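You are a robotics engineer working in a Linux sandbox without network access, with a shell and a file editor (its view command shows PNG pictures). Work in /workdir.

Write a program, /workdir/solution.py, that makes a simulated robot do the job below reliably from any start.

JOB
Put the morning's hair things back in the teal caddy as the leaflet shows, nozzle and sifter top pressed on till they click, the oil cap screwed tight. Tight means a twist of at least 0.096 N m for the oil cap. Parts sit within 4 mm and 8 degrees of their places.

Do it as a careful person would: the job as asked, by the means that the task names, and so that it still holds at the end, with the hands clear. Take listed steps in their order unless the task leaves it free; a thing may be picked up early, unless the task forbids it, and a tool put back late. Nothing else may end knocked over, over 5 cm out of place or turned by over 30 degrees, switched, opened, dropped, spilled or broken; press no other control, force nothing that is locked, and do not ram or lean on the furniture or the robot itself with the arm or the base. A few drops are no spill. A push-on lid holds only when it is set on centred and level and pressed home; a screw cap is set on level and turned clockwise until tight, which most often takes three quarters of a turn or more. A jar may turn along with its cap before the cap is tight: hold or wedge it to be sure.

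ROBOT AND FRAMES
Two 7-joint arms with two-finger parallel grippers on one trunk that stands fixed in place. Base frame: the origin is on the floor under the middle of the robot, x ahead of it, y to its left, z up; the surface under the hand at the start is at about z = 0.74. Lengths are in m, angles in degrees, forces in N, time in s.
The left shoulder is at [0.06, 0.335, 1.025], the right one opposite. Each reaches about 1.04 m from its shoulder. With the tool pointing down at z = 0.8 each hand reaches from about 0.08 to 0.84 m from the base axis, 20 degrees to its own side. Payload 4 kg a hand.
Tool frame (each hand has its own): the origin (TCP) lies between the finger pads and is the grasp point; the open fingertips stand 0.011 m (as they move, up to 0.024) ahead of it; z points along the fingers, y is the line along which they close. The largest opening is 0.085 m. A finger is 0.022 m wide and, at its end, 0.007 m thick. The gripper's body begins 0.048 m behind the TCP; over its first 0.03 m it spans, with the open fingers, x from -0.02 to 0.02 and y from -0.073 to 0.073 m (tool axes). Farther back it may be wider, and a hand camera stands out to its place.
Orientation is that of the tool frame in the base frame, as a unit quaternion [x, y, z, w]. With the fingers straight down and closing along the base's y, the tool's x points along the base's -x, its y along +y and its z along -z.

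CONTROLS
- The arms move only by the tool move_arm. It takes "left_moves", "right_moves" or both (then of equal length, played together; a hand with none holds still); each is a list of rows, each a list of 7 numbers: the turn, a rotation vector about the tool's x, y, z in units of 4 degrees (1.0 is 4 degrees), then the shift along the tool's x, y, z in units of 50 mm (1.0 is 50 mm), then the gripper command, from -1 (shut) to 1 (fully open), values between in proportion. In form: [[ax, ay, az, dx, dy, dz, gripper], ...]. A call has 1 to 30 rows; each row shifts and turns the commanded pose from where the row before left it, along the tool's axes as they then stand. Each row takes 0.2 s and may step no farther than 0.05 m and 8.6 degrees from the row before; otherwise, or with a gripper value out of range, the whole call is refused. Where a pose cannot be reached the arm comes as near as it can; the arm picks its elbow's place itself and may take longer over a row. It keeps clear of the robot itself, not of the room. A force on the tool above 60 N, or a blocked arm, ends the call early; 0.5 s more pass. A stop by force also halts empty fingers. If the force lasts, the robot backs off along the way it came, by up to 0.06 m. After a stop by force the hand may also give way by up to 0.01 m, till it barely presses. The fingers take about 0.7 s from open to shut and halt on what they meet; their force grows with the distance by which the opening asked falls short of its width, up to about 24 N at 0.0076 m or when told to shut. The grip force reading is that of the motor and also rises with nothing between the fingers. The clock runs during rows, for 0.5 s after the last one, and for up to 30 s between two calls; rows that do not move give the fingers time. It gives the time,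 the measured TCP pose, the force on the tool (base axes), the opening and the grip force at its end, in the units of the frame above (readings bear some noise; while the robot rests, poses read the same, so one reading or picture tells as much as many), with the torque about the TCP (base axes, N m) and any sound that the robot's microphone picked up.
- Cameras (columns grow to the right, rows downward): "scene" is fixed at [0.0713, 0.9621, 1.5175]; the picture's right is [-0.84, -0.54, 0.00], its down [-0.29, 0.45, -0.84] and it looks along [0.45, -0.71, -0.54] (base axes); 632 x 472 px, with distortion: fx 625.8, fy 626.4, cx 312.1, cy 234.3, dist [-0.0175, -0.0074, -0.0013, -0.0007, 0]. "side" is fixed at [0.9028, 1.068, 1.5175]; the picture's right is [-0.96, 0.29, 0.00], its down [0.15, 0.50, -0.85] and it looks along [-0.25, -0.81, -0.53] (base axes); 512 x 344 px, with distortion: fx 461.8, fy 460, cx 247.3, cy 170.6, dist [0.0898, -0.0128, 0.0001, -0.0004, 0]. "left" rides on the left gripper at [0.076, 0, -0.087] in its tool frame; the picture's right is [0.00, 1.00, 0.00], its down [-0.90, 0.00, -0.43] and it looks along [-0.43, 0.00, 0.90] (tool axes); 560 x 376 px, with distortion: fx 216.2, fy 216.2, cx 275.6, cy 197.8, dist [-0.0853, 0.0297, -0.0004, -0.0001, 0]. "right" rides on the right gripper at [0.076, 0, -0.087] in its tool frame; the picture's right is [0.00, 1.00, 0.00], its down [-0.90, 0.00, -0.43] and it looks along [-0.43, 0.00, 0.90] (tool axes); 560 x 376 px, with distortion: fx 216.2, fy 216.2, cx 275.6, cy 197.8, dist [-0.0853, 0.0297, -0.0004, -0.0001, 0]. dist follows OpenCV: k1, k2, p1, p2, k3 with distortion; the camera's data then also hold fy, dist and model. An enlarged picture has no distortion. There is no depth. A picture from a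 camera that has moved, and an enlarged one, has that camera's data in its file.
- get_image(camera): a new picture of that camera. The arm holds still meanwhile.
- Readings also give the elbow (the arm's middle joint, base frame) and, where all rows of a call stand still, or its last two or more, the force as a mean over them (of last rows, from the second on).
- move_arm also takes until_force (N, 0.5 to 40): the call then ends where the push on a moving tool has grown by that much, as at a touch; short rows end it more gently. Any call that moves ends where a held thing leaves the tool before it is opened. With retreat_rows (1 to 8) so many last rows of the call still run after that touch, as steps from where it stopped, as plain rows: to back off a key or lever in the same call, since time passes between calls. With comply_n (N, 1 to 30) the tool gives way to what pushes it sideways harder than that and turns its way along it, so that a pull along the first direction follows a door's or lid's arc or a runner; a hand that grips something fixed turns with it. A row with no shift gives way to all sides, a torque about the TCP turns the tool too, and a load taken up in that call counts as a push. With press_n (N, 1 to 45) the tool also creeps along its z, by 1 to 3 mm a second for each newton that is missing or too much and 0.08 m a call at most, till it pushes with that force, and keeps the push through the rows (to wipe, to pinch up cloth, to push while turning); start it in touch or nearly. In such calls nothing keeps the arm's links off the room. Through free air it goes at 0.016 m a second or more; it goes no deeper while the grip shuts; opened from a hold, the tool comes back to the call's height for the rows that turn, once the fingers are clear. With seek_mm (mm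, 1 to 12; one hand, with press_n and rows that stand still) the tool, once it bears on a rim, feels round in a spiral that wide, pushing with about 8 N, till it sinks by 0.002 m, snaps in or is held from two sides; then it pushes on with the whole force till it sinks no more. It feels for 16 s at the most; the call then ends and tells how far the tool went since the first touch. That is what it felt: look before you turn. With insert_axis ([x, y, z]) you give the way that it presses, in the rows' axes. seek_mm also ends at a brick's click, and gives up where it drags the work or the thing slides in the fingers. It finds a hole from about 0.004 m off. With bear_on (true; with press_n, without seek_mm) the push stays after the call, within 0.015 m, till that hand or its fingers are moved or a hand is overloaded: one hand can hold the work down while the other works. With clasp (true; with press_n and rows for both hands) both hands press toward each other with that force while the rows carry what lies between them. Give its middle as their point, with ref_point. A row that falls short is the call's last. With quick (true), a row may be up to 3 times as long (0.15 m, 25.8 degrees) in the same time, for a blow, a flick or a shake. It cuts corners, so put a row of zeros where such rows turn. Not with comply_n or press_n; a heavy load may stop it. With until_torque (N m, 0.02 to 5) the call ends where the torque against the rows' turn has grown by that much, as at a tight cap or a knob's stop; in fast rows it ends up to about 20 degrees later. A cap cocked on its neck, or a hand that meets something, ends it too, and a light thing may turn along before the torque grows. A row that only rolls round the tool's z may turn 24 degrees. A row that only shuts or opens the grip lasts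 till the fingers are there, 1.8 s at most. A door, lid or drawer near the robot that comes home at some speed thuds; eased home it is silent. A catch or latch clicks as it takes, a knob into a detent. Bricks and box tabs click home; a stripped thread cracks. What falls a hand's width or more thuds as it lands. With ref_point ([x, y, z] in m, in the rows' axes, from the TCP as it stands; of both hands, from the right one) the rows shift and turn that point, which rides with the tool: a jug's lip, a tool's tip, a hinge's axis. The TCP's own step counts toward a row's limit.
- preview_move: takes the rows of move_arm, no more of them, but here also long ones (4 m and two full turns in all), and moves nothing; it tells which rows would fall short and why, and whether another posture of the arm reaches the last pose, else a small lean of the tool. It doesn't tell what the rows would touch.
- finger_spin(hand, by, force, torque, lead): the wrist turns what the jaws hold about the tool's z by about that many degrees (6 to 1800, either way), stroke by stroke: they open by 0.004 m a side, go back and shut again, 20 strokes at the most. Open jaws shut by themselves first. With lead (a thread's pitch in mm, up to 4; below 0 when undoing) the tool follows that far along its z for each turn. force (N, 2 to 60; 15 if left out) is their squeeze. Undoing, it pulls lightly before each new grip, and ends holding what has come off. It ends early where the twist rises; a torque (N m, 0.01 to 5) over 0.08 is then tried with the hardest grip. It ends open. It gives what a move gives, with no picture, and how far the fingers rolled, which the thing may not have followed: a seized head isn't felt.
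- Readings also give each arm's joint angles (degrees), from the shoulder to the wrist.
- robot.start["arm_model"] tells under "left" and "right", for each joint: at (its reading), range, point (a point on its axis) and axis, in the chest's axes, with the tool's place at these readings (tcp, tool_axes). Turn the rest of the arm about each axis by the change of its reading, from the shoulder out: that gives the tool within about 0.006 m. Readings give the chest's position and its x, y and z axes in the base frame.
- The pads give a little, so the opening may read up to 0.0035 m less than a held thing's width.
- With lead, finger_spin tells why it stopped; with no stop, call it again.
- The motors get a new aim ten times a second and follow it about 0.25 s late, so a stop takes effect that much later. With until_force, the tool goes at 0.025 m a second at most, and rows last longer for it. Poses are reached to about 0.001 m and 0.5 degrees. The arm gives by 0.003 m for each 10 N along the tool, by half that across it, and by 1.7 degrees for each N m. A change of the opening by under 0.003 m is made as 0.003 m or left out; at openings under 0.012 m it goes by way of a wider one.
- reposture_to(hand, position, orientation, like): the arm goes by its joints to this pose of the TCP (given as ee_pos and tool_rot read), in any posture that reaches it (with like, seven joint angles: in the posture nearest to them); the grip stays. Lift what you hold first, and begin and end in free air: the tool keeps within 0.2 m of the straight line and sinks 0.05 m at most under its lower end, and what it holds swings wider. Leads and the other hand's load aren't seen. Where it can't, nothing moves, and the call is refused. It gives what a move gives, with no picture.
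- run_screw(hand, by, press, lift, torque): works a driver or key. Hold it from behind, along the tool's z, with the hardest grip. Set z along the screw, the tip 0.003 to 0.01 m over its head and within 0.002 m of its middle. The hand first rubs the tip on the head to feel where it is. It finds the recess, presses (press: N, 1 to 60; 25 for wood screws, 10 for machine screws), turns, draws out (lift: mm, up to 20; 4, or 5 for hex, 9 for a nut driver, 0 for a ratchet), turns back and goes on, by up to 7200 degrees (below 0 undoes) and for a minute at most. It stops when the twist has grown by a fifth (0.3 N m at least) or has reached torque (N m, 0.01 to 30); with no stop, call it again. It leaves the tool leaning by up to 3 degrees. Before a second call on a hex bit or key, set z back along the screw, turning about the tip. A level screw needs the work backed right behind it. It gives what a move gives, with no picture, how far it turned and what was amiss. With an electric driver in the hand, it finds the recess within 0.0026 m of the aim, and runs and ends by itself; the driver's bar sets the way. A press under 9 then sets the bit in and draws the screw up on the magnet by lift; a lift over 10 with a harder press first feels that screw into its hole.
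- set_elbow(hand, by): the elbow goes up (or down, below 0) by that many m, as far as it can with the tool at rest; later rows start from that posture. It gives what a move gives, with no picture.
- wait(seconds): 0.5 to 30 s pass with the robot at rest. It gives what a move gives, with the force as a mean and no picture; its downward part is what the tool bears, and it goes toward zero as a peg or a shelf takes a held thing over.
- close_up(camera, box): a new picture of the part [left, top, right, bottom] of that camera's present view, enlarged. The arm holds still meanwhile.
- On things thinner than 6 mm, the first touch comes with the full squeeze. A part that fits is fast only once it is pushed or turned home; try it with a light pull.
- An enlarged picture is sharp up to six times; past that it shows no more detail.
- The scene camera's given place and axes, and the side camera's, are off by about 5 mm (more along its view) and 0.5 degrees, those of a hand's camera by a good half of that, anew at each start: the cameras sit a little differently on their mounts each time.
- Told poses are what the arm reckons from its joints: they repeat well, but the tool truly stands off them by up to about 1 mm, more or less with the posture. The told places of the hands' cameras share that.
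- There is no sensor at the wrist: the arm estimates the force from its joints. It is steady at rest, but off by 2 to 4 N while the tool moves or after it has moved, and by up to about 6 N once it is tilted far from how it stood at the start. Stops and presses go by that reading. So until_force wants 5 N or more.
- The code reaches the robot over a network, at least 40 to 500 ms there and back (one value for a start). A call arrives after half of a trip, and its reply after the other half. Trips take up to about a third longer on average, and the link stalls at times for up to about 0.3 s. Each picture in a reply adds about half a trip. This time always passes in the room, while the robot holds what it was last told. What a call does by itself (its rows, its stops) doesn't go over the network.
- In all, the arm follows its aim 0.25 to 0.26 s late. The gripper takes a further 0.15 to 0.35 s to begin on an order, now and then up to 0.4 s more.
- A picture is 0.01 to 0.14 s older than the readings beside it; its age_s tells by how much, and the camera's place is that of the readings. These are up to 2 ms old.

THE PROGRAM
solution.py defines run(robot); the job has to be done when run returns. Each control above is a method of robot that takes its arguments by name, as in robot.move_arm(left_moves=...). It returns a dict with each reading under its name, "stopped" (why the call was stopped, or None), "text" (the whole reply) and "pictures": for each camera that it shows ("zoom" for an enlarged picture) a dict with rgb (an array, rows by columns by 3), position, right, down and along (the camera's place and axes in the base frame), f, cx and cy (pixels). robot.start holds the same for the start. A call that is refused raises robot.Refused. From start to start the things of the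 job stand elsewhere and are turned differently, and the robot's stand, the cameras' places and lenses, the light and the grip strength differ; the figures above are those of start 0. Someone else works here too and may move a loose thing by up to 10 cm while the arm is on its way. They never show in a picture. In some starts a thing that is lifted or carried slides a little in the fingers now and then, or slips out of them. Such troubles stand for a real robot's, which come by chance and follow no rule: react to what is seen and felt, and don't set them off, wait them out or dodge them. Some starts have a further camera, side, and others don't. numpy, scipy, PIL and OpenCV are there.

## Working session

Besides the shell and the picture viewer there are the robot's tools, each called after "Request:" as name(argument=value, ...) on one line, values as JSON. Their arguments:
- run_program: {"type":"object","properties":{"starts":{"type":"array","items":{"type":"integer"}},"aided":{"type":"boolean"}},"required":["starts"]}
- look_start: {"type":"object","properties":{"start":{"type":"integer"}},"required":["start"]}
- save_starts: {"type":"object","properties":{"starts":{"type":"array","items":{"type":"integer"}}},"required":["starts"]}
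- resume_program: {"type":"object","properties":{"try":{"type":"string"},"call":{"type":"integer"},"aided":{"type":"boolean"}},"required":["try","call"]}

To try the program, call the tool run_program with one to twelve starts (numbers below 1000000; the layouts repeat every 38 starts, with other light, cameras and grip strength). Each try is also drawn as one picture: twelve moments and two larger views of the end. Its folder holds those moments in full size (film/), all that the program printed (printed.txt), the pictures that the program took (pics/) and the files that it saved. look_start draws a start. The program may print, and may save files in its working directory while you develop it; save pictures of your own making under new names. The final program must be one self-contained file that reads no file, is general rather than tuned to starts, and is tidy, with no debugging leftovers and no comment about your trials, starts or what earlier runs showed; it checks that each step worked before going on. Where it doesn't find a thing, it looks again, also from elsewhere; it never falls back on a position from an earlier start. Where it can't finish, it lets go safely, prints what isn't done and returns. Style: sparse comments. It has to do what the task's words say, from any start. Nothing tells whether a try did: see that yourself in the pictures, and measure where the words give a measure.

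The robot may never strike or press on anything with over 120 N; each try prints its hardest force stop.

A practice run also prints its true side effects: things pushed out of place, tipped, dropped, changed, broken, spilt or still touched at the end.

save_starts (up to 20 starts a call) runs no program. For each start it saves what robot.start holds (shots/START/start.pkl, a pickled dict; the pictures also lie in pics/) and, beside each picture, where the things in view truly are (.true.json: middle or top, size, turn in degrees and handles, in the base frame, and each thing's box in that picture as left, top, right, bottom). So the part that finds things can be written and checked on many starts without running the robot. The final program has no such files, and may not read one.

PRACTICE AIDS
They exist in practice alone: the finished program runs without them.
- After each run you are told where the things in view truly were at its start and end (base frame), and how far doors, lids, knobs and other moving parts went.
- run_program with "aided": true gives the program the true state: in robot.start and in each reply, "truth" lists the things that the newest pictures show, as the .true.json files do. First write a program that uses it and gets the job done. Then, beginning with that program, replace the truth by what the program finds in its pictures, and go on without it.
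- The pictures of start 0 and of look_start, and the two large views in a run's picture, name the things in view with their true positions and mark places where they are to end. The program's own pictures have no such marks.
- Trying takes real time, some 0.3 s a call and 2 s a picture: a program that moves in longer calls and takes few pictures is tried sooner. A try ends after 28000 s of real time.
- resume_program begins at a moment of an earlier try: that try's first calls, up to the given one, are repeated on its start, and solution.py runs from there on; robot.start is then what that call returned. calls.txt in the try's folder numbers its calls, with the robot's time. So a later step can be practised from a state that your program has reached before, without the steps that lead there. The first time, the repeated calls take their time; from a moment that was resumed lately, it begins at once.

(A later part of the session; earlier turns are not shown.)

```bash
        hand, holding = hand_spheres(grips.width + 2 * PLAY), hand_spheres(giver.opening)
        gaps = norm(apply(thing.local @ grips.poses, hand[:, :3])[:, :, None] - holding[:, :3], axis=-1)
        gaps = (gaps - hand[:, 3, None] - holding[:, 3]).min((1, 2))
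        onward = self.rate_place(taker, thing) + np.where(gaps > 1, (np.maximum(0, 12 - gaps) / 3) ** 2, np.inf)
        tilt, heading, roll, y, z = grid((30, 50, 70, 90), (50, 90, 130), np.arange(0, 360, 20), (-90, 0, 90), (910, 1000))
        tools = (pose(at=np.c_[np.full(len(y), 450), y, z]) @ about(Z, -giver.side * heading)
                 @ about(Y, 180 - tilt) @ about(Z, roll))
        own = self.rate(giver, tools, skip=[taker], cost=(z - 910) / 45)
        own = self.rate(giver, tools @ along(Z, -70), 85, [taker], False, own)
        options = []
        for k in np.argsort(onward)[:6]:
            takes = tools @ thing.local @ grips.poses[k]
            cost = own + onward[k]
            for back in (0, grips.back):
                cost = self.rate(taker, takes @ along(Z, -back), 85, [thing, giver], False, cost)
            options.append((cost.min(), tools[cost.argmin()], grips.poses[k]))
        cost, tool, grip = min(options, key=lambda option: option[0])
        return (tool, grip) if np.isfinite(cost) else None

    def choose_view(self, arm, point, distance, liking):
        """A tool pose from which the camera sees the point. liking: a cost from the rays and the joint angles."""
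        spin, pitch, ahead, aside, farther = grid(np.arange(0, 360, 20), (-25, 0, 25), (2, 16), (-30, 0, 30), (1, 1.3, 1.7))
        tools = about(Z, spin) @ about(Y, 180 + pitch)
        rays = np.c_[-np.tan(np.radians(ahead)), np.tan(np.radians(aside)), np.ones(len(spin))]
        rays = (tools[:, :3, :3] @ rays[..., None])[..., 0] / norm(rays, axis=1, keepdims=True)
        tools[:, :3, 3] = point - distance * farther[:, None] * rays - tools[:, :3, :3] @ arm.lens[:3, 3]
        joints = np.nan_to_num(arm.natural(tools))
        cost = liking(rays, joints) + 8 * (farther - 1) + np.abs(joints - arm.joints).max(1) / 100
        cost = self.rate(arm, tools, cost=cost + 10 * (tools[:, X, 3] < 300))
        return cost.min(), tools[cost.argmin()]

    def choose_arc(self, thing):
        """The hand, and its top grips in clockwise order, for the longest easy stroke about the thing's axis."""
        grips, options = thing.top, []
        for arm in self.arms:
            tools = thing.seat @ grips.poses
            cost, rolls = self.rate_grips(arm, thing, tools, grips, 0, grips.cost), arm.natural(tools)[:, 6]
            for pitch in np.unique(grips.pitch):
                ring = np.flatnonzero(grips.pitch == pitch)[::-1]
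                for first, length in zip(*grid(range(len(ring)), range(3, 14))):
                    arc = np.take(ring, range(first, first + length), mode='wrap')
                    if np.abs(np.diff(rolls[arc])).max() < 60:
                        options.append((cost[arc].max() + 100 / length, arm, arc))
        cost, arm, arc = min(options, key=lambda option: option[0], default=(np.inf, None, None))
        if np.isinf(cost):
            raise Trouble(f'neither hand can turn the {thing.name}')
        return arm, grips.poses[arc]

    def route(self, arm, goal):
        """Joint angles, row by row, for a way up, across and down to the goal."""
        def raised(tool, height, reach):
            tool = along(Z, max(0, height - tool[Z, 3])) @ tool
            wrist = apply(tool, [arm.wrist])[0] - arm.shoulder
            beyond = 1 - np.sqrt(max(reach ** 2 - wrist[Z] ** 2, 200 ** 2)) / norm(wrist[:2])
            return pose(at=-max(0, beyond) * wrist * [1, 1, 0]) @ tool

        distance, angle = apart(arm.aim, goal)
        near = distance < 130 and angle < 30
        level = max(arm.aim[Z, 3], goal[Z, 3], 0 if near or arm.held else 905)
        best = -np.inf, None
        for rise, reach in [(-400, 800)] * int(near) + [(r, 722) for r in (0, 30, 60, 100, 150)] + [
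                (r, reach) for reach in (650, 560) for r in (0, 50, 100, 160, 220)]:
            stops = arm.natural(np.array([arm.aim, raised(arm.aim, level + rise, reach),
                                          raised(goal, level + rise, reach), goal]))
            stops[0] = np.where(np.isnan(stops[0]), arm.joints, stops[0])
            if np.isnan(stops).any():
                continue
            for k, like in (0, arm.joints), (1, stops[0]), (2, stops[3]):
                stops[k, 6] = like[6] + wrap(stops[k, 6] - like[6])
            joints = self.sampled(arm, stops, 20, 5)
            tools = arm.forward(joints)[0]
            gap = np.minimum(*self.room(arm, *arm.spheres(joints, max(arm.opening, arm.asked))))
            gone = np.r_[0, np.cumsum(np.dot((1, 2), apart(tools[:-1], tools[1:])))][:, None]
            needed = np.minimum(np.minimum(gap[0] + gone / 4, gap[-1] + (gone[-1] - gone) / 4), 25) - 3
            if np.min(gap - needed) > best[0]:
                best = np.min(gap - needed), stops
            if best[0] > 0:
                break
        if best[0] < -14:
            raise Trouble(f'there is no clear way for the {arm.name} hand')
        return self.sampled(arm, best[1], 30 if arm.held else 42, 7.6)

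    @staticmethod
    def sampled(arm, stops, stride, turn):
        """Evenly spaced postures from stop to stop."""
        path = [stops[:1]]
        for a, b in zip(stops, stops[1:]):
            shares = np.linspace(0, 1, 13)
            tools = arm.forward(a + np.outer(shares, b - a))[0]
            distance, angle = apart(tools[:-1], tools[1:])
            gone = np.r_[0, np.cumsum(np.maximum(distance / stride, angle / turn))]
            marks = np.linspace(0, gone[-1], int(gone[-1] + 0.95) + 1)[1:]
            path.append(a + np.outer(np.interp(marks, gone, shares), b - a))
        return np.vstack(path)
EOF
cat > src/f_job.py <<'EOF'


# ---------------------------------------------------------------- the job

class Job(Planner):
    def __init__(self, robot):
        super().__init__([Arm(robot, 'left'), Arm(robot, 'right')])
        self.robot = robot
        self.first = {name: View(picture, Camera(), self.spheres()) for name, picture in robot.start['pictures'].items()}
        self.fixed = [name for name in self.first if name not in ('left', 'right')]
        for arm in self.arms:
            arm.lens = inv(arm.pose) @ self.first[arm.name].told
        self.views = list(self.first.values())
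        self.active = None

    def spheres(self):
        centres, radii = zip(*(arm.spheres(load=False) for arm in self.arms))
        return np.vstack(centres), np.hstack(radii)

    def around(self, thing):
        return [(other, other.pose) for other in (self.caddy, *self.items)
                if other is not thing and other.local is not None]

    # Moving about

    def travel(self, arm, goal, opening=None):
        """Go to a pose through free air, with the other arm out of the way unless it holds something."""
        if not self.other(arm).held:
            self.park(self.other(arm))
        self.drive(arm, goal, opening)

    def drive(self, arm, goal, opening=None):
        asked, arm.asked = arm.asked, arm.asked if opening is None else min(opening, 85)
        try:
            planned = self.route(arm, goal)[1:]
        except Trouble:
            arm.asked = asked
            raise
        least = 0
        while len(planned):
            tools, pivots, _ = arm.forward(planned)
            joints = arm.follow(tools)
            links = self.room(arm, *arm.spheres(joints))[0][:, -14:].min(1)
            drift = norm(arm.forward(joints)[1][:, 3] - pivots[:, 3], axis=1)
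            fine = (drift < 70) | ((drift < 125) & (links > 25) & np.isfinite(arm.strain(joints)))
            count = len(tools) if fine.all() else max(fine.argmin(), least)
            if count:
                arm.move(tools[:count])
                if arm.stopped:
                    raise Trouble(f'the {arm.name} arm was stopped on its way')
            planned, least = planned[count:], 5
            if len(planned):
                arm.raise_elbow()
        arm.go(goal, 2.5)
        if abs(arm.opening - arm.asked) > 3 and not arm.held:
            arm.grip(arm.asked)

    def park(self, arm):
        spot = np.array([310, 340 * arm.side, 1070])
        if norm(arm.pose[:3, 3] - spot) > 20:
            joints = arm.natural(pose((0, 180, 0), spot))
            joints[6] = np.clip(arm.joints[6], -120, 120)
            self.drive(arm, arm.forward(joints)[0])

    # Looking

    def look(self, name, points=None):
        """A picture from a camera, enlarged to the given points if there are any."""
        first, arm = self.first[name], next((arm for arm in self.arms if arm.name == name), None)
        if points is None:
            picture = self.robot.get_image(camera=name)['pictures'][name]
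        else:
            lens = copy(first)
            lens.told = arm.pose @ arm.lens if arm else first.told
            pixels = np.clip(lens.project(points), 0, lens.size)
            half = lens.size * np.clip(np.max(np.ptp(pixels, axis=0) / lens.size) * 0.55, 0.11, 0.5)
            centre = np.clip((pixels.min(0) + pixels.max(0)) / 2, half, lens.size - half)
            box = [int(value) for value in (*centre - half, *centre + half)]
            picture = self.robot.close_up(camera=name, box=box)['pictures']['zoom']
        if arm:
            arm.pose = from_axes([picture[key] for key in ('right', 'down', 'along')], picture['position']) @ inv(arm.lens)
        return View(picture, first.camera, self.spheres())

    def look_at(self, name, thing, margin=12):
        points = apply(thing.pose, thing.skin if thing in self.items else thing.points)
        return self.look(name, np.vstack([points + way * margin for way in (*np.eye(3), *-np.eye(3))]))

    def look_from(self, point, distance, liking=lambda rays, joints: 0, arms=None):
        """Bring a hand's camera to bear on a point; returns that hand."""
        options = [(*self.choose_view(arm, point, distance, liking), arm) for arm in arms or self.arms]
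        cost, tool, arm = min(options, key=lambda option: option[0] - option[2].side * point[Y] / 100)
        if np.isinf(cost):
            raise Trouble('no camera can be brought to bear')
        self.travel(arm, tool, 85)
        return arm

    def sweep(self, point):
        """Enlarged pictures of the table around a point."""
        arm = self.look_from(point, 380)
        return [self.look(arm.name), self.look(arm.name, point + 170 * np.vstack([np.eye(3)[:2], -np.eye(3)[:2]]))]

    def search(self, thing, views, near=None):
        """Find a thing in these pictures, or else in new ones from all over the table."""
        spots = [np.array([x, y, TABLE]) for x in (450, 720) for y in (-400, -130, 130, 400)]
        near = self.caddy.centre if near is None and thing is not self.caddy else near
        if near is not None:
            spots = [np.r_[near[:2], TABLE]] + sorted(spots, key=lambda point: norm(point - near))
        for point in spots + [None]:
            score, T = spot(views, thing, self.possible(thing))
            if score > (0.3 if point is not None else 0.2):
                thing.base, thing.local = None, T
                return views
            if point is not None:
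                views = views + self.sweep(point)
        raise Trouble(f'the {thing.name} was not found')

    def possible(self, thing):
        def allowed(T):
            centre = (T @ thing.middle)[:3, 3]
            taken = any(norm(centre - other.centre) < 18 for other, _ in self.around(thing))
            return on_table(T) and not taken and (centre[X] < self.back + 100 or len(self.fences) > 3)
        return allowed

    def calibrate(self):
        """Find the caddy, and by looking at it from several sides, how each camera sits on its mount."""
        caddy = self.caddy
        self.views = self.search(caddy, self.views)
        close = []
        for arm in sorted(self.arms, key=lambda arm: arm.side * caddy.pose[Y, 3]):
            for k, roll in enumerate(np.sign(arm.joints[6]) * np.array([125, 45, -45, -125])):
                self.look_from(caddy.centre, 330, lambda rays, joints: ((joints[:, 6] - roll) / 25) ** 2 + sum(
                    3 * np.exp(-angle_between(rays, caddy.centre - view.eye) / 20)
                    for view in close if view.camera is self.first[arm.name].camera), [arm])
                self.views.append(self.look(arm.name))
                close.append(self.look_at(arm.name, caddy, 8))
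        for arm in self.arms:
            self.park(arm)
        close += [self.look_at(name, caddy, 25) for name in self.fixed]
        start = climb(self.views, caddy, caddy.pose)[1]
        trials = [[fit([view], caddy, start @ about(Z, flip), (5, 5, 2, 0.4, 0.4, 2)) for view in close] for flip in (0, 180)]
        matches = np.array([[edge_match([view], caddy, T) for view, T in zip(close, poses)] for poses in trials])
        flip = matches.sum(1).argmax()
        corners = np.transpose(grid((-120, 0, 120), (-70, 70), (14, 50)))
        seen = [(view, view.project(apply(T, corners))) for view, T, match in zip(close, trials[flip], matches[flip])
                if match > 0.75 * np.median(matches[flip])]

        def misses(x):
            caddy.pose = start @ about(Z, 180 * flip) @ pose((0, 0, x[2]), (x[0], x[1], 0))
            for first, error in zip(self.first.values(), x[3:].reshape(-1, 6)):
                first.camera.mount = pose(0.35 * error[:3], 3.5 * error[3:])
            return np.r_[x[3:], np.ravel([(view.project(apply(caddy.pose, corners)) - pixels)
                                          / view.scale(caddy.centre) for view, pixels in seen])]

        misses(least_squares(misses, np.zeros(3 + 6 * len(self.first)), loss='soft_l1').x)

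    def survey(self):
        for y in (-230, 280):
            self.views += self.sweep(np.array([620, y, TABLE]))
        for thing in self.board, *self.items:
            self.views = self.search(thing, self.views)
        points = np.vstack([apply(thing.pose, thing.points) for thing in (self.caddy, self.board, *self.items)])
        self.fence_in(points[:, X].max() + 10, points[:, Y].min(), points[:, Y].max() + 35)

    def notice(self, views):
        """Catch up with loose things that are no longer where they were."""
        for thing in self.caddy, *self.items:
            if thing.base is None and thing.local is not None and sum(
                    evidence(view, thing, thing.pose)[1] for view in views) > 0.4:
                old, allowed = support(views, thing, thing.pose), self.possible(thing)
                if old < 0.25:
                    score, T = spot(views, thing, lambda T: allowed(T) and norm(T[:3, 3] - thing.pose[:3, 3]) < 140)
                    if score > max(0.33, old + 0.2):
                        thing.pose = T

    def measure(self, thing, views):
        """Fit the thing to close pictures, trying each way round that looks much the same from afar."""
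        T, others = thing.pose, self.around(thing)
        if thing.grips_at(T) is thing.side:
            spread, turns = (3, 3, 3, 3, 3, 3), [np.eye(4)]
            if thing.step == 360:
                turns += [about(axis, 180) for axis in (X, Y, Z)]
        else:
            spread, turns = (3, 3, 3, 0.2, 0.2, 12 if thing.step else 0.01), [np.eye(4)]
        starts = [climb(views, thing, T @ thing.middle @ turn @ inv(thing.middle)) for turn in turns]
        starts = sorted(starts, key=lambda pair: -pair[0])[:2]
        poses = [fit(views, thing, T, spread, others=others) for _, T in starts]
        scores = [min(edge_match([view], thing, T, others) for view in views) for T in poses]
        T = poses[np.argmax(scores)]
        if max(scores) < 0.4 or support(views, thing, T) < 0.2:
            thing.lost = True
            raise Trouble(f'the {thing.name} is not where it was thought to be')
        thing.pose = T
        if thing.step == 90:
            self.read_label(thing, views)

    def read_label(self, bottle, views):
        """Turn the bottle's frame so that its labels are on its front and back."""
        x, z = grid(np.arange(-10, 11, 4), np.arange(25, 65, 4))
        votes = 0
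        for view, quarter in product(views, range(4)):
            T = bottle.pose @ about(Z, 90 * quarter)
            points = apply(T, np.c_[x, np.full(len(x), -20), z])
            pixels = view.project(points[view.visible(points, [(bottle, T), *self.around(bottle)])])
            facing = max(0, -T[:3, Y] @ (view.eye - points[0]) / norm(view.eye - points[0]) - 0.1)
            votes += (-1) ** quarter * facing * np.sum(0.5 - view.at(view.mask(bottle.colour, False), pixels))
        bottle.pose = bottle.pose @ about(Z, 90 * (votes < 0))

    def read_print(self, shaker, views):
        """Turn the shaker's frame so that its flower is at the front, or else its least seen side."""
        angles = np.arange(0, 360, 3)
        spin, z = grid(angles, np.arange(46, 68, 1.5))
        outward = np.c_[np.sin(np.radians(spin)), -np.cos(np.radians(spin)), np.zeros(len(z))]
        points = apply(shaker.pose, 21 * outward + np.outer(z, (0, 0, 1)))
        ink, weight = np.zeros((2, len(z)))
        for view in views:
            facing = np.cos(np.radians(angle_between(outward @ shaker.pose[:3, :3].T, view.eye - points)))
            seen = (facing > 0.2) & view.visible(points, self.around(shaker))
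            red, green, _ = (view.at(view.rgb, view.project(points)) / view.camera.white + 10).T
            share = seen * (facing - 0.2) * min(view.scale(shaker.centre), 2)
            ink, weight = ink + share * np.clip((red / green - 1.08) / 0.15, 0, 1), weight + share
        ink, weight = (values.reshape(len(angles), -1).mean(1) for values in (ink / (weight + 0.01), weight))
        peak = angles[gaussian_filter1d(ink, 5, mode='wrap').argmax()]
        offsets = wrap(angles - peak)
        near = np.abs(offsets) < 42
        found = ink[near].mean() > 0.12
        shaker.facing_known = found and weight[near].min() > 0.1
        turn = (peak + np.average(offsets[near], weights=ink[near]) if found
                else angles[gaussian_filter1d(weight, 10, mode='wrap').argmin()])
        shaker.pose = shaker.pose @ about(Z, turn)

    def measure_held(self, arm, views, looseness=1.0):
        thing = arm.held
        spread = np.array([3, 0.4, 4, 0.5, 4, 0.7]) * [looseness, 1, looseness, 1, looseness, 1]
        T = fit(views, thing, thing.pose, spread, arm.pose, self.around(thing))
        if edge_match(views, thing, T, self.around(thing)) > 0.4:
            thing.pose = T
            return True
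        return False

    def measure_seat(self, thing, view):
        """Fit the caddy, and the thing's parent in it, to a close picture."""
        caddy, parent = self.caddy, thing.parent
        caddy.pose = fit([view], caddy, caddy.pose, (2, 2, 0.6, 0.05, 0.05, 0.3), thing.seat, self.around(caddy))
        if edge_match([view], caddy, caddy.pose, self.around(caddy)) < 0.3:
            caddy.lost = True
            raise Trouble('the caddy is not where it was')
        if parent is not caddy:
            parent.pose = fit([view], parent, parent.pose, (0.5, 0.5, 0.2, 0.6, 0.6, 1), parent.pose, self.around(parent))

    # Handling

    def inspect(self, thing):
        """Look closely from above and from the hand's place before the grip; returns the hand and its grip."""
        if not thing.facing_known:
            self.find_print(thing)
        views = []
        for _ in range(4):
            cost, arm, grips, grip = self.choose_pick(thing, thing.pose)
            if np.isinf(cost):
                raise Trouble(f'neither hand can get at the {thing.name}')
            hover, opening = thing.pose @ grip @ along(Z, -grips.back), grips.width + 2 * PLAY
            if not views:
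                shifts = np.array([(-65, 0, -30), (-45, 55, -30), (-45, -55, -30), (0, 75, -20), (0, -75, -20),
                                   (-65, 0, -70), (0, 75, -70), (0, -75, -70), (60, 0, -20), (0, 0, -60), (0, 0, 0)])
                tools = hover @ pose(at=shifts)
                self.travel(arm, tools[self.rate(arm, tools, 85, [self.other(arm)], cost=np.arange(11)).argmin()], 85)
                before = thing.pose
                self.notice([self.look(arm.name), self.look('scene')])
                if apart(before, thing.pose)[0] < 25:
                    views = [self.look_at(arm.name, thing, 20)]
                    thing.pose = climb(views, thing, thing.pose)[1]
                continue
            self.travel(arm, hover, max(opening, 70))
            views = views[:1] + [self.look_at(arm.name, thing)]
            before = thing.pose
            self.measure(thing, views)
            # The same grip serves if the thing's frame has only been turned by the measurement.
            tools = thing.pose @ grips.poses
            distance, angle = apart(before @ grip, tools)
            k = np.argmin(distance + angle)
            if grips is thing.grips_at(thing.pose) and distance[k] + angle[k] < 30:
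                cost = self.rate_pick(arm, thing, thing.pose)
                if np.isfinite(cost[k]):
                    return arm, grips, grips.poses[k]
        raise Trouble(f'no good grip on the {thing.name} was found')

    def find_print(self, shaker):
        views = list(self.views)
        self.read_print(shaker, views)
        for attempt in range(4):
            front = -shaker.pose[:3, Y]
            arm = self.look_from(shaker.centre, 210, lambda rays, joints: 25 * np.maximum(rays @ front + 0.6, 0))
            self.notice([self.look(arm.name), self.look('scene')])
            views = views[-attempt:] * bool(attempt) + [self.look_at(arm.name, shaker, 20)]
            self.measure(shaker, views[-2:])
            self.read_print(shaker, views)
            if shaker.facing_known:
                return

    def close_on(self, arm, thing, grips, grip):
        tool = thing.pose @ grip
        arm.asked = grips.width + 2 * PLAY
        arm.move([tool @ along(Z, -grips.back + 8)])
        arm.go(tool @ along(Z, -grips.back + 12), 0.8)
        if arm.feel(tool) > 3:
            raise Trouble(f'the fingers met something on their way to the {thing.name}')
        arm.grip(0)
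        if abs(arm.opening - grips.width) > 4:
            thing.lost = not thing.base
            raise Trouble(f'the fingers did not close on the {thing.name}')
        arm.grips, arm.width = grips, arm.opening

    def take(self, arm, thing):
        """From now on the thing rides between the pads, which have centred it."""
        thing.ride_on(arm)
        arm.held, thing.placed = thing, False
        thing.local = along(Y, -apply(thing.local, [(0, 0, np.clip(inv(thing.local)[Z, 3], 0, thing.height))])[0, Y]) @ thing.local

    def pick(self, thing):
        arm, grips, grip = self.inspect(thing)
        lift = self.lift(thing, thing.pose)
        self.close_on(arm, thing, grips, grip)
        self.take(arm, thing)
        arm.rest_pose = thing.pose
        arm.move([along(Z, 4) @ arm.aim, along(Z, lift) @ arm.aim], 15)

    def release(self, arm):
        width, back = arm.grips.width, arm.grips.back
        arm.let_go()
        arm.grip(width + 2 * PLAY)
        arm.move([arm.aim @ along(Z, -8), arm.aim @ along(Z, -back)], 25)

    def set_down(self, arm):
        thing = arm.held
        self.measure_held(arm, [self.look_at(arm.name, thing)])
        # Of the ways in which it can rest, take the one that keeps the tool most nearly upright.
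        rests = np.array([rests[0] for rests in thing.rests])
        if not thing.step or arm.grips is thing.side:
            rests = (rests[:, None] @ about(Z, np.arange(0, 360, 90 if thing.step == 90 else 360 if thing.step else 5))).reshape(-1, 4, 4)
        rest = rests[(rests @ inv(thing.local))[:, Z, Z].argmin()]
        T = self.choose_stand(arm, thing, rest)
        self.travel(arm, along(Z, 25) @ T @ inv(thing.local))
        self.measure_held(arm, [self.look_at(arm.name, thing)])
        arm.feel(along(Z, -3) @ T @ inv(thing.local), 6)
        self.release(arm)
        thing.pose = T

    def hand_over(self, giver, tool, grip):
        thing, taker = giver.held, self.other(giver)
        self.travel(giver, tool)
        side = self.look_at(giver.name, thing)
        self.measure_held(giver, [side])
        self.travel(taker, thing.pose @ grip @ along(Z, -thing.top.back), max(thing.top.width + 2 * PLAY, 50))
        thing.pose = fit([side, self.look_at(taker.name, thing)], thing, thing.pose, (1.5, 1.5, 1.5, 0.7, 0.7, 0.7))
        self.close_on(taker, thing, thing.top, grip)
        giver.held = None
        self.take(taker, thing)
        giver.grip(giver.grips.width + 40)
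        giver.move([giver.aim @ along(Z, -70)], 25)
        taker.rest()
        taker.check_hold()
        views = [self.look_at(arm.name, thing) for arm in (giver, taker)]
        thing.pose = fit(views, thing, thing.pose, (2, 0.7, 2, 1, 2, 1), taker.pose)
        self.park(giver)

    def insert(self, arm, spin):
        thing = arm.held

        def tool(height):
            return along(Z, height) @ about_seat() @ inv(thing.local)

        def about_seat():
            seat = thing.seat
            return pose((0, 0, np.degrees(np.arctan2(seat[Y, X], seat[X, X])) + spin), seat[:3, 3])

        self.travel(arm, tool(thing.depth + HOVER))
        for height, looseness in (HOVER, 1), (8, 0.3):
            arm.go(tool(thing.depth + height))
            mouth = thing.seat @ along(Z, min(thing.depth, 12) if thing.parent is not self.caddy else thing.depth)
            points = apply(mouth, np.transpose(grid((-45, 45), (-45, 45), (0,))))
            view = self.look(arm.name, np.vstack([points, apply(thing.pose, thing.skin[thing.skin[:, Z] < 90])]))
            self.measure_seat(thing, view)
            if not self.measure_held(arm, [view], looseness):
                raise Trouble(f'the {thing.name} does not sit in the fingers as it did')
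        arm.go(tool(thing.depth + 4), 0.5)
        arm.feel(tool(-2), 7, 6)
        short = thing.pose[Z, 3] - thing.seat[Z, 3]
        if thing.clicks or short > 4:
            arm.press(28 if thing.clicks else 10, 3)
            short = thing.pose[Z, 3] - thing.seat[Z, 3]
            if not thing.clicks and 4 < short < thing.depth - 3:
                arm.feel(along(Z, -short - 2) @ arm.aim, 10, 6)
                short = thing.pose[Z, 3] - thing.seat[Z, 3]
        if short > 4 and 'snap' not in arm.heard:
            arm.move([along(Z, thing.depth + HOVER - short) @ arm.aim], 15)
            raise Trouble(f'the {thing.name} did not go in')
        clicked = 'snap' in arm.heard or 'click' in arm.heard
        self.release(arm)
        thing.pose = about_seat()
        thing.ride_on(thing.parent)
        self.check_seated(arm, thing)
        thing.placed = clicked or not thing.clicks

    def check_seated(self, arm, thing):
        view, others = self.look_at(arm.name, thing, 20), self.around(thing)
        T = fit([view], thing, thing.pose, (0.7, 0.7, 2, 0.7, 0.7, 1.5), thing.pose, others)
        if edge_match([view], thing, T, others) < 0.35 or apart(T, thing.pose)[0] > 4:
            thing.ride_on(None)
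            thing.lost = True
            raise Trouble(f'the {thing.name} does not sit in its place')

    def screw(self, cap):
        """Turn the cap clockwise, stroke by stroke, until it resists."""
        arm, arc = self.choose_arc(cap)
        opening, turned = cap.top.width + 2 * PLAY, 0
        self.travel(arm, cap.seat @ arc[0] @ along(Z, -cap.top.back), 60)
        self.measure_seat(cap, self.look_at(arm.name, cap, 45))
        level = pose(at=cap.seat[:3, 3]) @ about(Z, np.degrees(np.arctan2(cap.seat[Y, X], cap.seat[X, X])))
        spins = -15 * np.arange(len(arc))
        arm.asked = opening
        arm.feel(level @ arc[0])
        while turned < 1300:
            sunk = min(turned, 720) * THREAD / 360
            arm.go(along(Z, -sunk) @ level @ arc[0], 1.2)
            arm.grip(0)
            if abs(arm.opening - cap.top.width) > 4:
                raise Trouble('the fingers did not close on the oil cap')
            arm.grip(arm.opening - 7.6 * min(1, 20 / arm.squeeze))
            start = arm.pose
            arm.move(along(Z, -sunk - 0.5 + spins * THREAD / 360) @ level @ arc, until_torque=0.2)
            stopped, gone = arm.stopped, -wrap(turn_of(arm.pose @ inv(start))[Z] + 120) + 120
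            turned += gone
            arm.rest()
            twist = arm.torque[Z]
            arm.grip(opening)
            print('stroke', round(turned), stopped, twist, arm.torque[Z], arm.force)
            if stopped and turned > 200 and abs(twist - arm.torque[Z]) > 0.16:
                break
            arm.move(along(Z, -min(turned, 720) * THREAD / 360) @ level @ arc[spins >= -gone][::-1])
        else:
            raise Trouble('the oil cap did not get tight')
        arm.move([arm.aim @ along(Z, -cap.top.back)], 25)
        cap.local = along(Z, -5) @ cap.local
        self.check_seated(arm, cap)

    def advance(self, thing):
        """Do the next thing that brings an item nearer to its place."""
        arm = next((arm for arm in self.arms if arm.held), None)
        if arm is None:
            for lost in self.caddy, thing:
                if lost.lost:
                    near, lost.lost = lost.centre, False
                    self.views = self.search(lost, self.sweep(np.r_[near[:2], TABLE]) + [self.look('scene')], near)
            self.pick(thing)
        elif arm.grips is thing.top:
            spin = self.choose_seat(arm, thing) if thing.facing_known else None
            self.set_down(arm) if spin is None else self.insert(arm, spin)
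        else:
            handover = self.choose_handover(arm, thing)
            self.hand_over(arm, *handover) if handover else self.set_down(arm)

    def recover(self):
        for arm in self.arms:
            if not arm.held and arm.pose[Z, 3] < 1000:
                arm.grip(max(arm.opening + 14, 40))
                arm.move([arm.aim @ along(Z, -50)], 20)

    def put(self, thing):
        troubles = 0
        for _ in range(20):
            try:
                self.advance(thing)
                if thing.placed:
                    if thing.screws:
                        self.screw(thing)
                    return
            except Trouble as trouble:
                print(f'Trying again: {trouble}.')
                troubles += 1
                if troubles > 3:
                    raise
                self.recover()
        raise Trouble(f'the {thing.name} could not be put back')

    def do(self):
        self.calibrate()
        self.survey()
        for thing in self.items:
            self.put(thing)
        for arm in self.arms:
            self.park(arm)


def run(robot):
    Job(robot).do()
EOF
python3 - <<'EOF'
p='/workdir/src/a_geometry.py'; s=open(p).read()
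s=s.replace('import cv2\n','from copy import copy\nfrom itertools import product\n\nimport cv2\n')
s=s.replace("TABLE = 740\n","""TABLE = 740
PLAY = 8  # between each open pad and the thing
HOVER = 20  # between a carried thing and the mouth that it goes into
THREAD = 3  # the oil cap's pitch
DETOUR = 45  # what setting a thing down and picking it up again costs the planner
""")
s=s.replace("self.base, self.local = None, None","self.base, self.local, self.lost = None, None, False")
open(p,'w').write(s)
p='/workdir/src/d_things.py'; s=open(p).read()
s=s.replace("symmetry=15, **more):","symmetry=15, joint=None, **more):")
s=s.replace("        width, low, spins = top\n","        self.clicks, self.screws = joint == 'click', joint == 'screw'\n        width, low, spins = top\n")
s=s.replace("rests=('stand', 'nose'))","joint='click', rests=('stand', 'nose'))")
s=s.replace("(29, 5, any_way), rests","(29, 5, any_way), joint='screw', rests")
s=s.replace("(42, 0, any_way), rests","(42, 0, any_way), joint='click', rests")
open(p,'w').write(s)
p='/workdir/src/c_arm.py'; s=open(p).read()
s=s.replace("            name = self.held.name\n            self.let_go()\n            raise Trouble(f'the {name} slipped","            thing, self.held.lost = self.held, True\n            self.let_go()\n            raise Trouble(f'the {thing.name} slipped")
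open(p,'w').write(s)
EOF
sh build.sh; python3 -c "import sys; sys.path.insert(0,'dev'); import main"
```

```text
(no output)
```

```bash
cd /workdir && ls && wc -l src/*.py && cat src/a_geometry.py
```

```text
__pycache__
build.sh
dev
pics
runs
shots
solution.py
src
start0
tmp
tools_m.py
tools_t.py
  187 src/a_geometry.py
  331 src/b_vision.py
  180 src/c_arm.py
   79 src/d_things.py
  216 src/e_plan.py
  495 src/f_job.py
 1488 total
"""Put the hair things back in the caddy, in the order that the leaflet shows.

Lengths are in millimetres and angles in degrees. A pose is a 4x4 matrix, or a stack of them.
"""
from copy import copy
from itertools import product

import cv2
import numpy as np
from numpy.linalg import inv, norm
from scipy.ndimage import gaussian_filter1d
from scipy.optimize import least_squares
from scipy.spatial.transform import Rotation

X, Y, Z = range(3)
TABLE = 740
PLAY = 8  # between each open pad and the thing
HOVER = 20  # between a carried thing and the mouth that it goes into
THREAD = 3  # the oil cap's pitch
DETOUR = 45  # what setting a thing down and picking it up again costs the planner


class Trouble(Exception):
    """A step did not go as planned."""


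# ---------------------------------------------------------------- poses

def pose(turn=(0, 0, 0), at=(0, 0, 0)):
    turn, at = np.broadcast_arrays(np.asarray(turn, float), np.asarray(at, float))
    T = np.zeros(turn.shape[:-1] + (4, 4))
    T[..., :3, :3] = Rotation.from_rotvec(np.radians(turn).reshape(-1, 3)).as_matrix().reshape(turn.shape + (3,))
    T[..., :3, 3], T[..., 3, 3] = at, 1
    return T


def about(axis, angle):
    return pose(np.multiply.outer(angle, np.eye(3)[axis]))


def along(axis, distance):
    return pose(at=np.multiply.outer(distance, np.eye(3)[axis]))


def from_axes(axes, metres):
    return pose(Rotation.from_matrix(np.transpose(axes)).as_rotvec(degrees=True), 1000 * np.array(metres))


def apply(T, points):
    return np.asarray(points) @ T[..., :3, :3].swapaxes(-1, -2) + T[..., None, :3, 3]


def turn_of(T):
    return Rotation.from_matrix(T[..., :3, :3]).as_rotvec(degrees=True)


def apart(A, B):
    """Distance and angle between two poses."""
    D = inv(A) @ B
    return norm(D[..., :3, 3], axis=-1), norm(turn_of(D), axis=-1)


def blend(A, B, share):
    D = inv(A) @ B
    return A @ pose(np.multiply.outer(share, turn_of(D)), np.multiply.outer(share, D[:3, 3]))


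def angle_between(a, b):
    return np.degrees(np.arctan2(norm(np.cross(a, b), axis=-1), np.sum(a * b, -1)))


def wrap(angle, period=360):
    return (angle + period / 2) % period - period / 2


def grid(*ranges):
    return [values.ravel() for values in np.meshgrid(*ranges, indexing='ij')]


# ---------------------------------------------------------------- shapes

class Part:
    """A closed surface through a stack of rings, with a rounded box around it."""

    def __init__(self, rings, corner=0):
        rings = np.array(rings, float)
        count, n = rings.shape[:2]
        self.points = np.vstack([rings.reshape(-1, 3), rings[0].mean(0), rings[-1].mean(0)])
        i, j, last = np.arange(n), (np.arange(n) + 1) % n, (count - 1) * n
        faces = [np.c_[j, i, np.full(n, count * n)], np.c_[last + i, last + j, np.full(n, count * n + 1)]]
        for k in range(0, last, n):
            faces += [k + np.c_[i, j, n + j], k + np.c_[i, n + j, n + i]]
        self.faces = np.vstack(faces)
        low, high = self.points.min(0), self.points.max(0)
        self.box = pose(at=(low + high) / 2), (high - low) / 2, corner


def lathe(profile, x=0, y=0):
    a = np.arange(32) * np.pi / 16
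    rings = [np.c_[x + r * np.cos(a), y + r * np.sin(a), np.full(32, z)] for r, z in profile]
    return Part(rings, max(r for r, _ in profile))


def block(profile, x=0, y=0, corner=0):
    quarter = np.radians([0, 30, 60, 90] if corner else [0])
    signs = (1, 1), (-1, 1), (-1, -1), (1, -1)
    return Part([[(x + sx * (a - corner) + corner * np.cos(t + k * np.pi / 2),
                   y + sy * (b - corner) + corner * np.sin(t + k * np.pi / 2), z)
                  for k, (sx, sy) in enumerate(signs) for t in quarter] for a, b, z in profile], corner)


def oval(profile, z):
    t = np.arange(32) * np.pi / 16
    return Part([np.c_[a * np.cos(t), np.full(32, y), z - b * np.sin(t)] for a, b, y in profile])


def well(x, y, top, a, b=None, wall=4.5):
    profile = (wall, 14), (wall, top), (2, top), (0, top - 2), (0, 14)
    if b is None:
        return lathe([(a + out, z) for out, z in profile], x, y)
    return block([(a + out, b + out, z) for out, z in profile], x, y)


def box_distance(points, box):
    centre, half, corner = box
    d = np.abs((points - centre[:3, 3]) @ centre[:3, :3]) - half
    a, b = d[..., 0] + corner, d[..., 1] + corner
    side = np.hypot(np.maximum(a, 0), np.maximum(b, 0)) + np.minimum(np.maximum(a, b), 0) - corner
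    return np.hypot(np.maximum(side, 0), np.maximum(d[..., 2], 0)) + np.minimum(np.maximum(side, d[..., 2]), 0)


class Thing:
    """A rigid thing. Its z runs up from its foot when it is in the caddy, where -y is the front.

    parts: what shows clear edges and the colour (hue range and least saturation); vague: what does
    not; rests: the ways in which it can stand or lie; step: the least turn about z that leaves its
    outline the same (0 for a round thing).
    """

    def __init__(self, name, parts, colour, vague=(), rests=('stand',), step=0):
        self.name, self.colour, self.step = name, colour, step
        self.parts, self.plain = [*parts, *vague], len(parts)
        self.tinted = np.vstack([part.points for part in parts])
        starts = np.cumsum([0] + [len(part.points) for part in self.parts])
        self.points = np.vstack([part.points for part in self.parts])
        self.faces = np.vstack([part.faces + start for part, start in zip(self.parts, starts)])
        a, b, c = self.points[self.faces.T]
        self.normals = np.cross(b - a, c - a)
        self.normals /= norm(self.normals, axis=1, keepdims=True)
        ends = np.sort(np.vstack([self.faces[:, pair] for pair in ([0, 1], [1, 2], [2, 0])]), 1)
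        order = np.lexsort(ends.T).reshape(-1, 2)
        order = order[ends[order[:, 0], 0] < starts[len(parts)]]
        self.edges, self.sides = ends[order[:, 0]], order % len(self.faces)
        self.creased = np.sum(self.normals[self.sides[:, 0]] * self.normals[self.sides[:, 1]], 1) < 0.85
        self.height = self.points[:, Z].max()
        self.middle = along(Z, self.height / 2)
        self.radius = norm(self.points - self.middle[:3, 3], axis=1).max()
        self.rests = [self.resting(way) for way in rests]
        self.base, self.local, self.lost = None, None, False

    def resting(self, way):
        """The poses on the table, over all turns, with the middle above the origin."""
        T = about(X, {'stand': 0, 'back': -90, 'face': 90, 'head': 180, 'nose': -110}[way]) @ inv(self.middle)
        T = along(Z, TABLE - apply(T, self.points)[:, Z].min()) @ T
        span = (self.step or 1) if way in ('stand', 'head') else 360
        return about(Z, np.arange(0, span, 12)) @ T

    @property
    def pose(self):
        return self.local if self.base is None else self.base.pose @ self.local

    @pose.setter
    def pose(self, T):
        self.local = T if self.base is None else inv(self.base.pose) @ T

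    @property
    def centre(self):
        return (self.pose @ self.middle)[:3, 3]

    def ride_on(self, base):
        T = self.pose
        self.base = base
        self.pose = T

    def boxes(self):
        T = self.pose
        return [(T @ part.box[0], *part.box[1:]) for part in self.parts]
```

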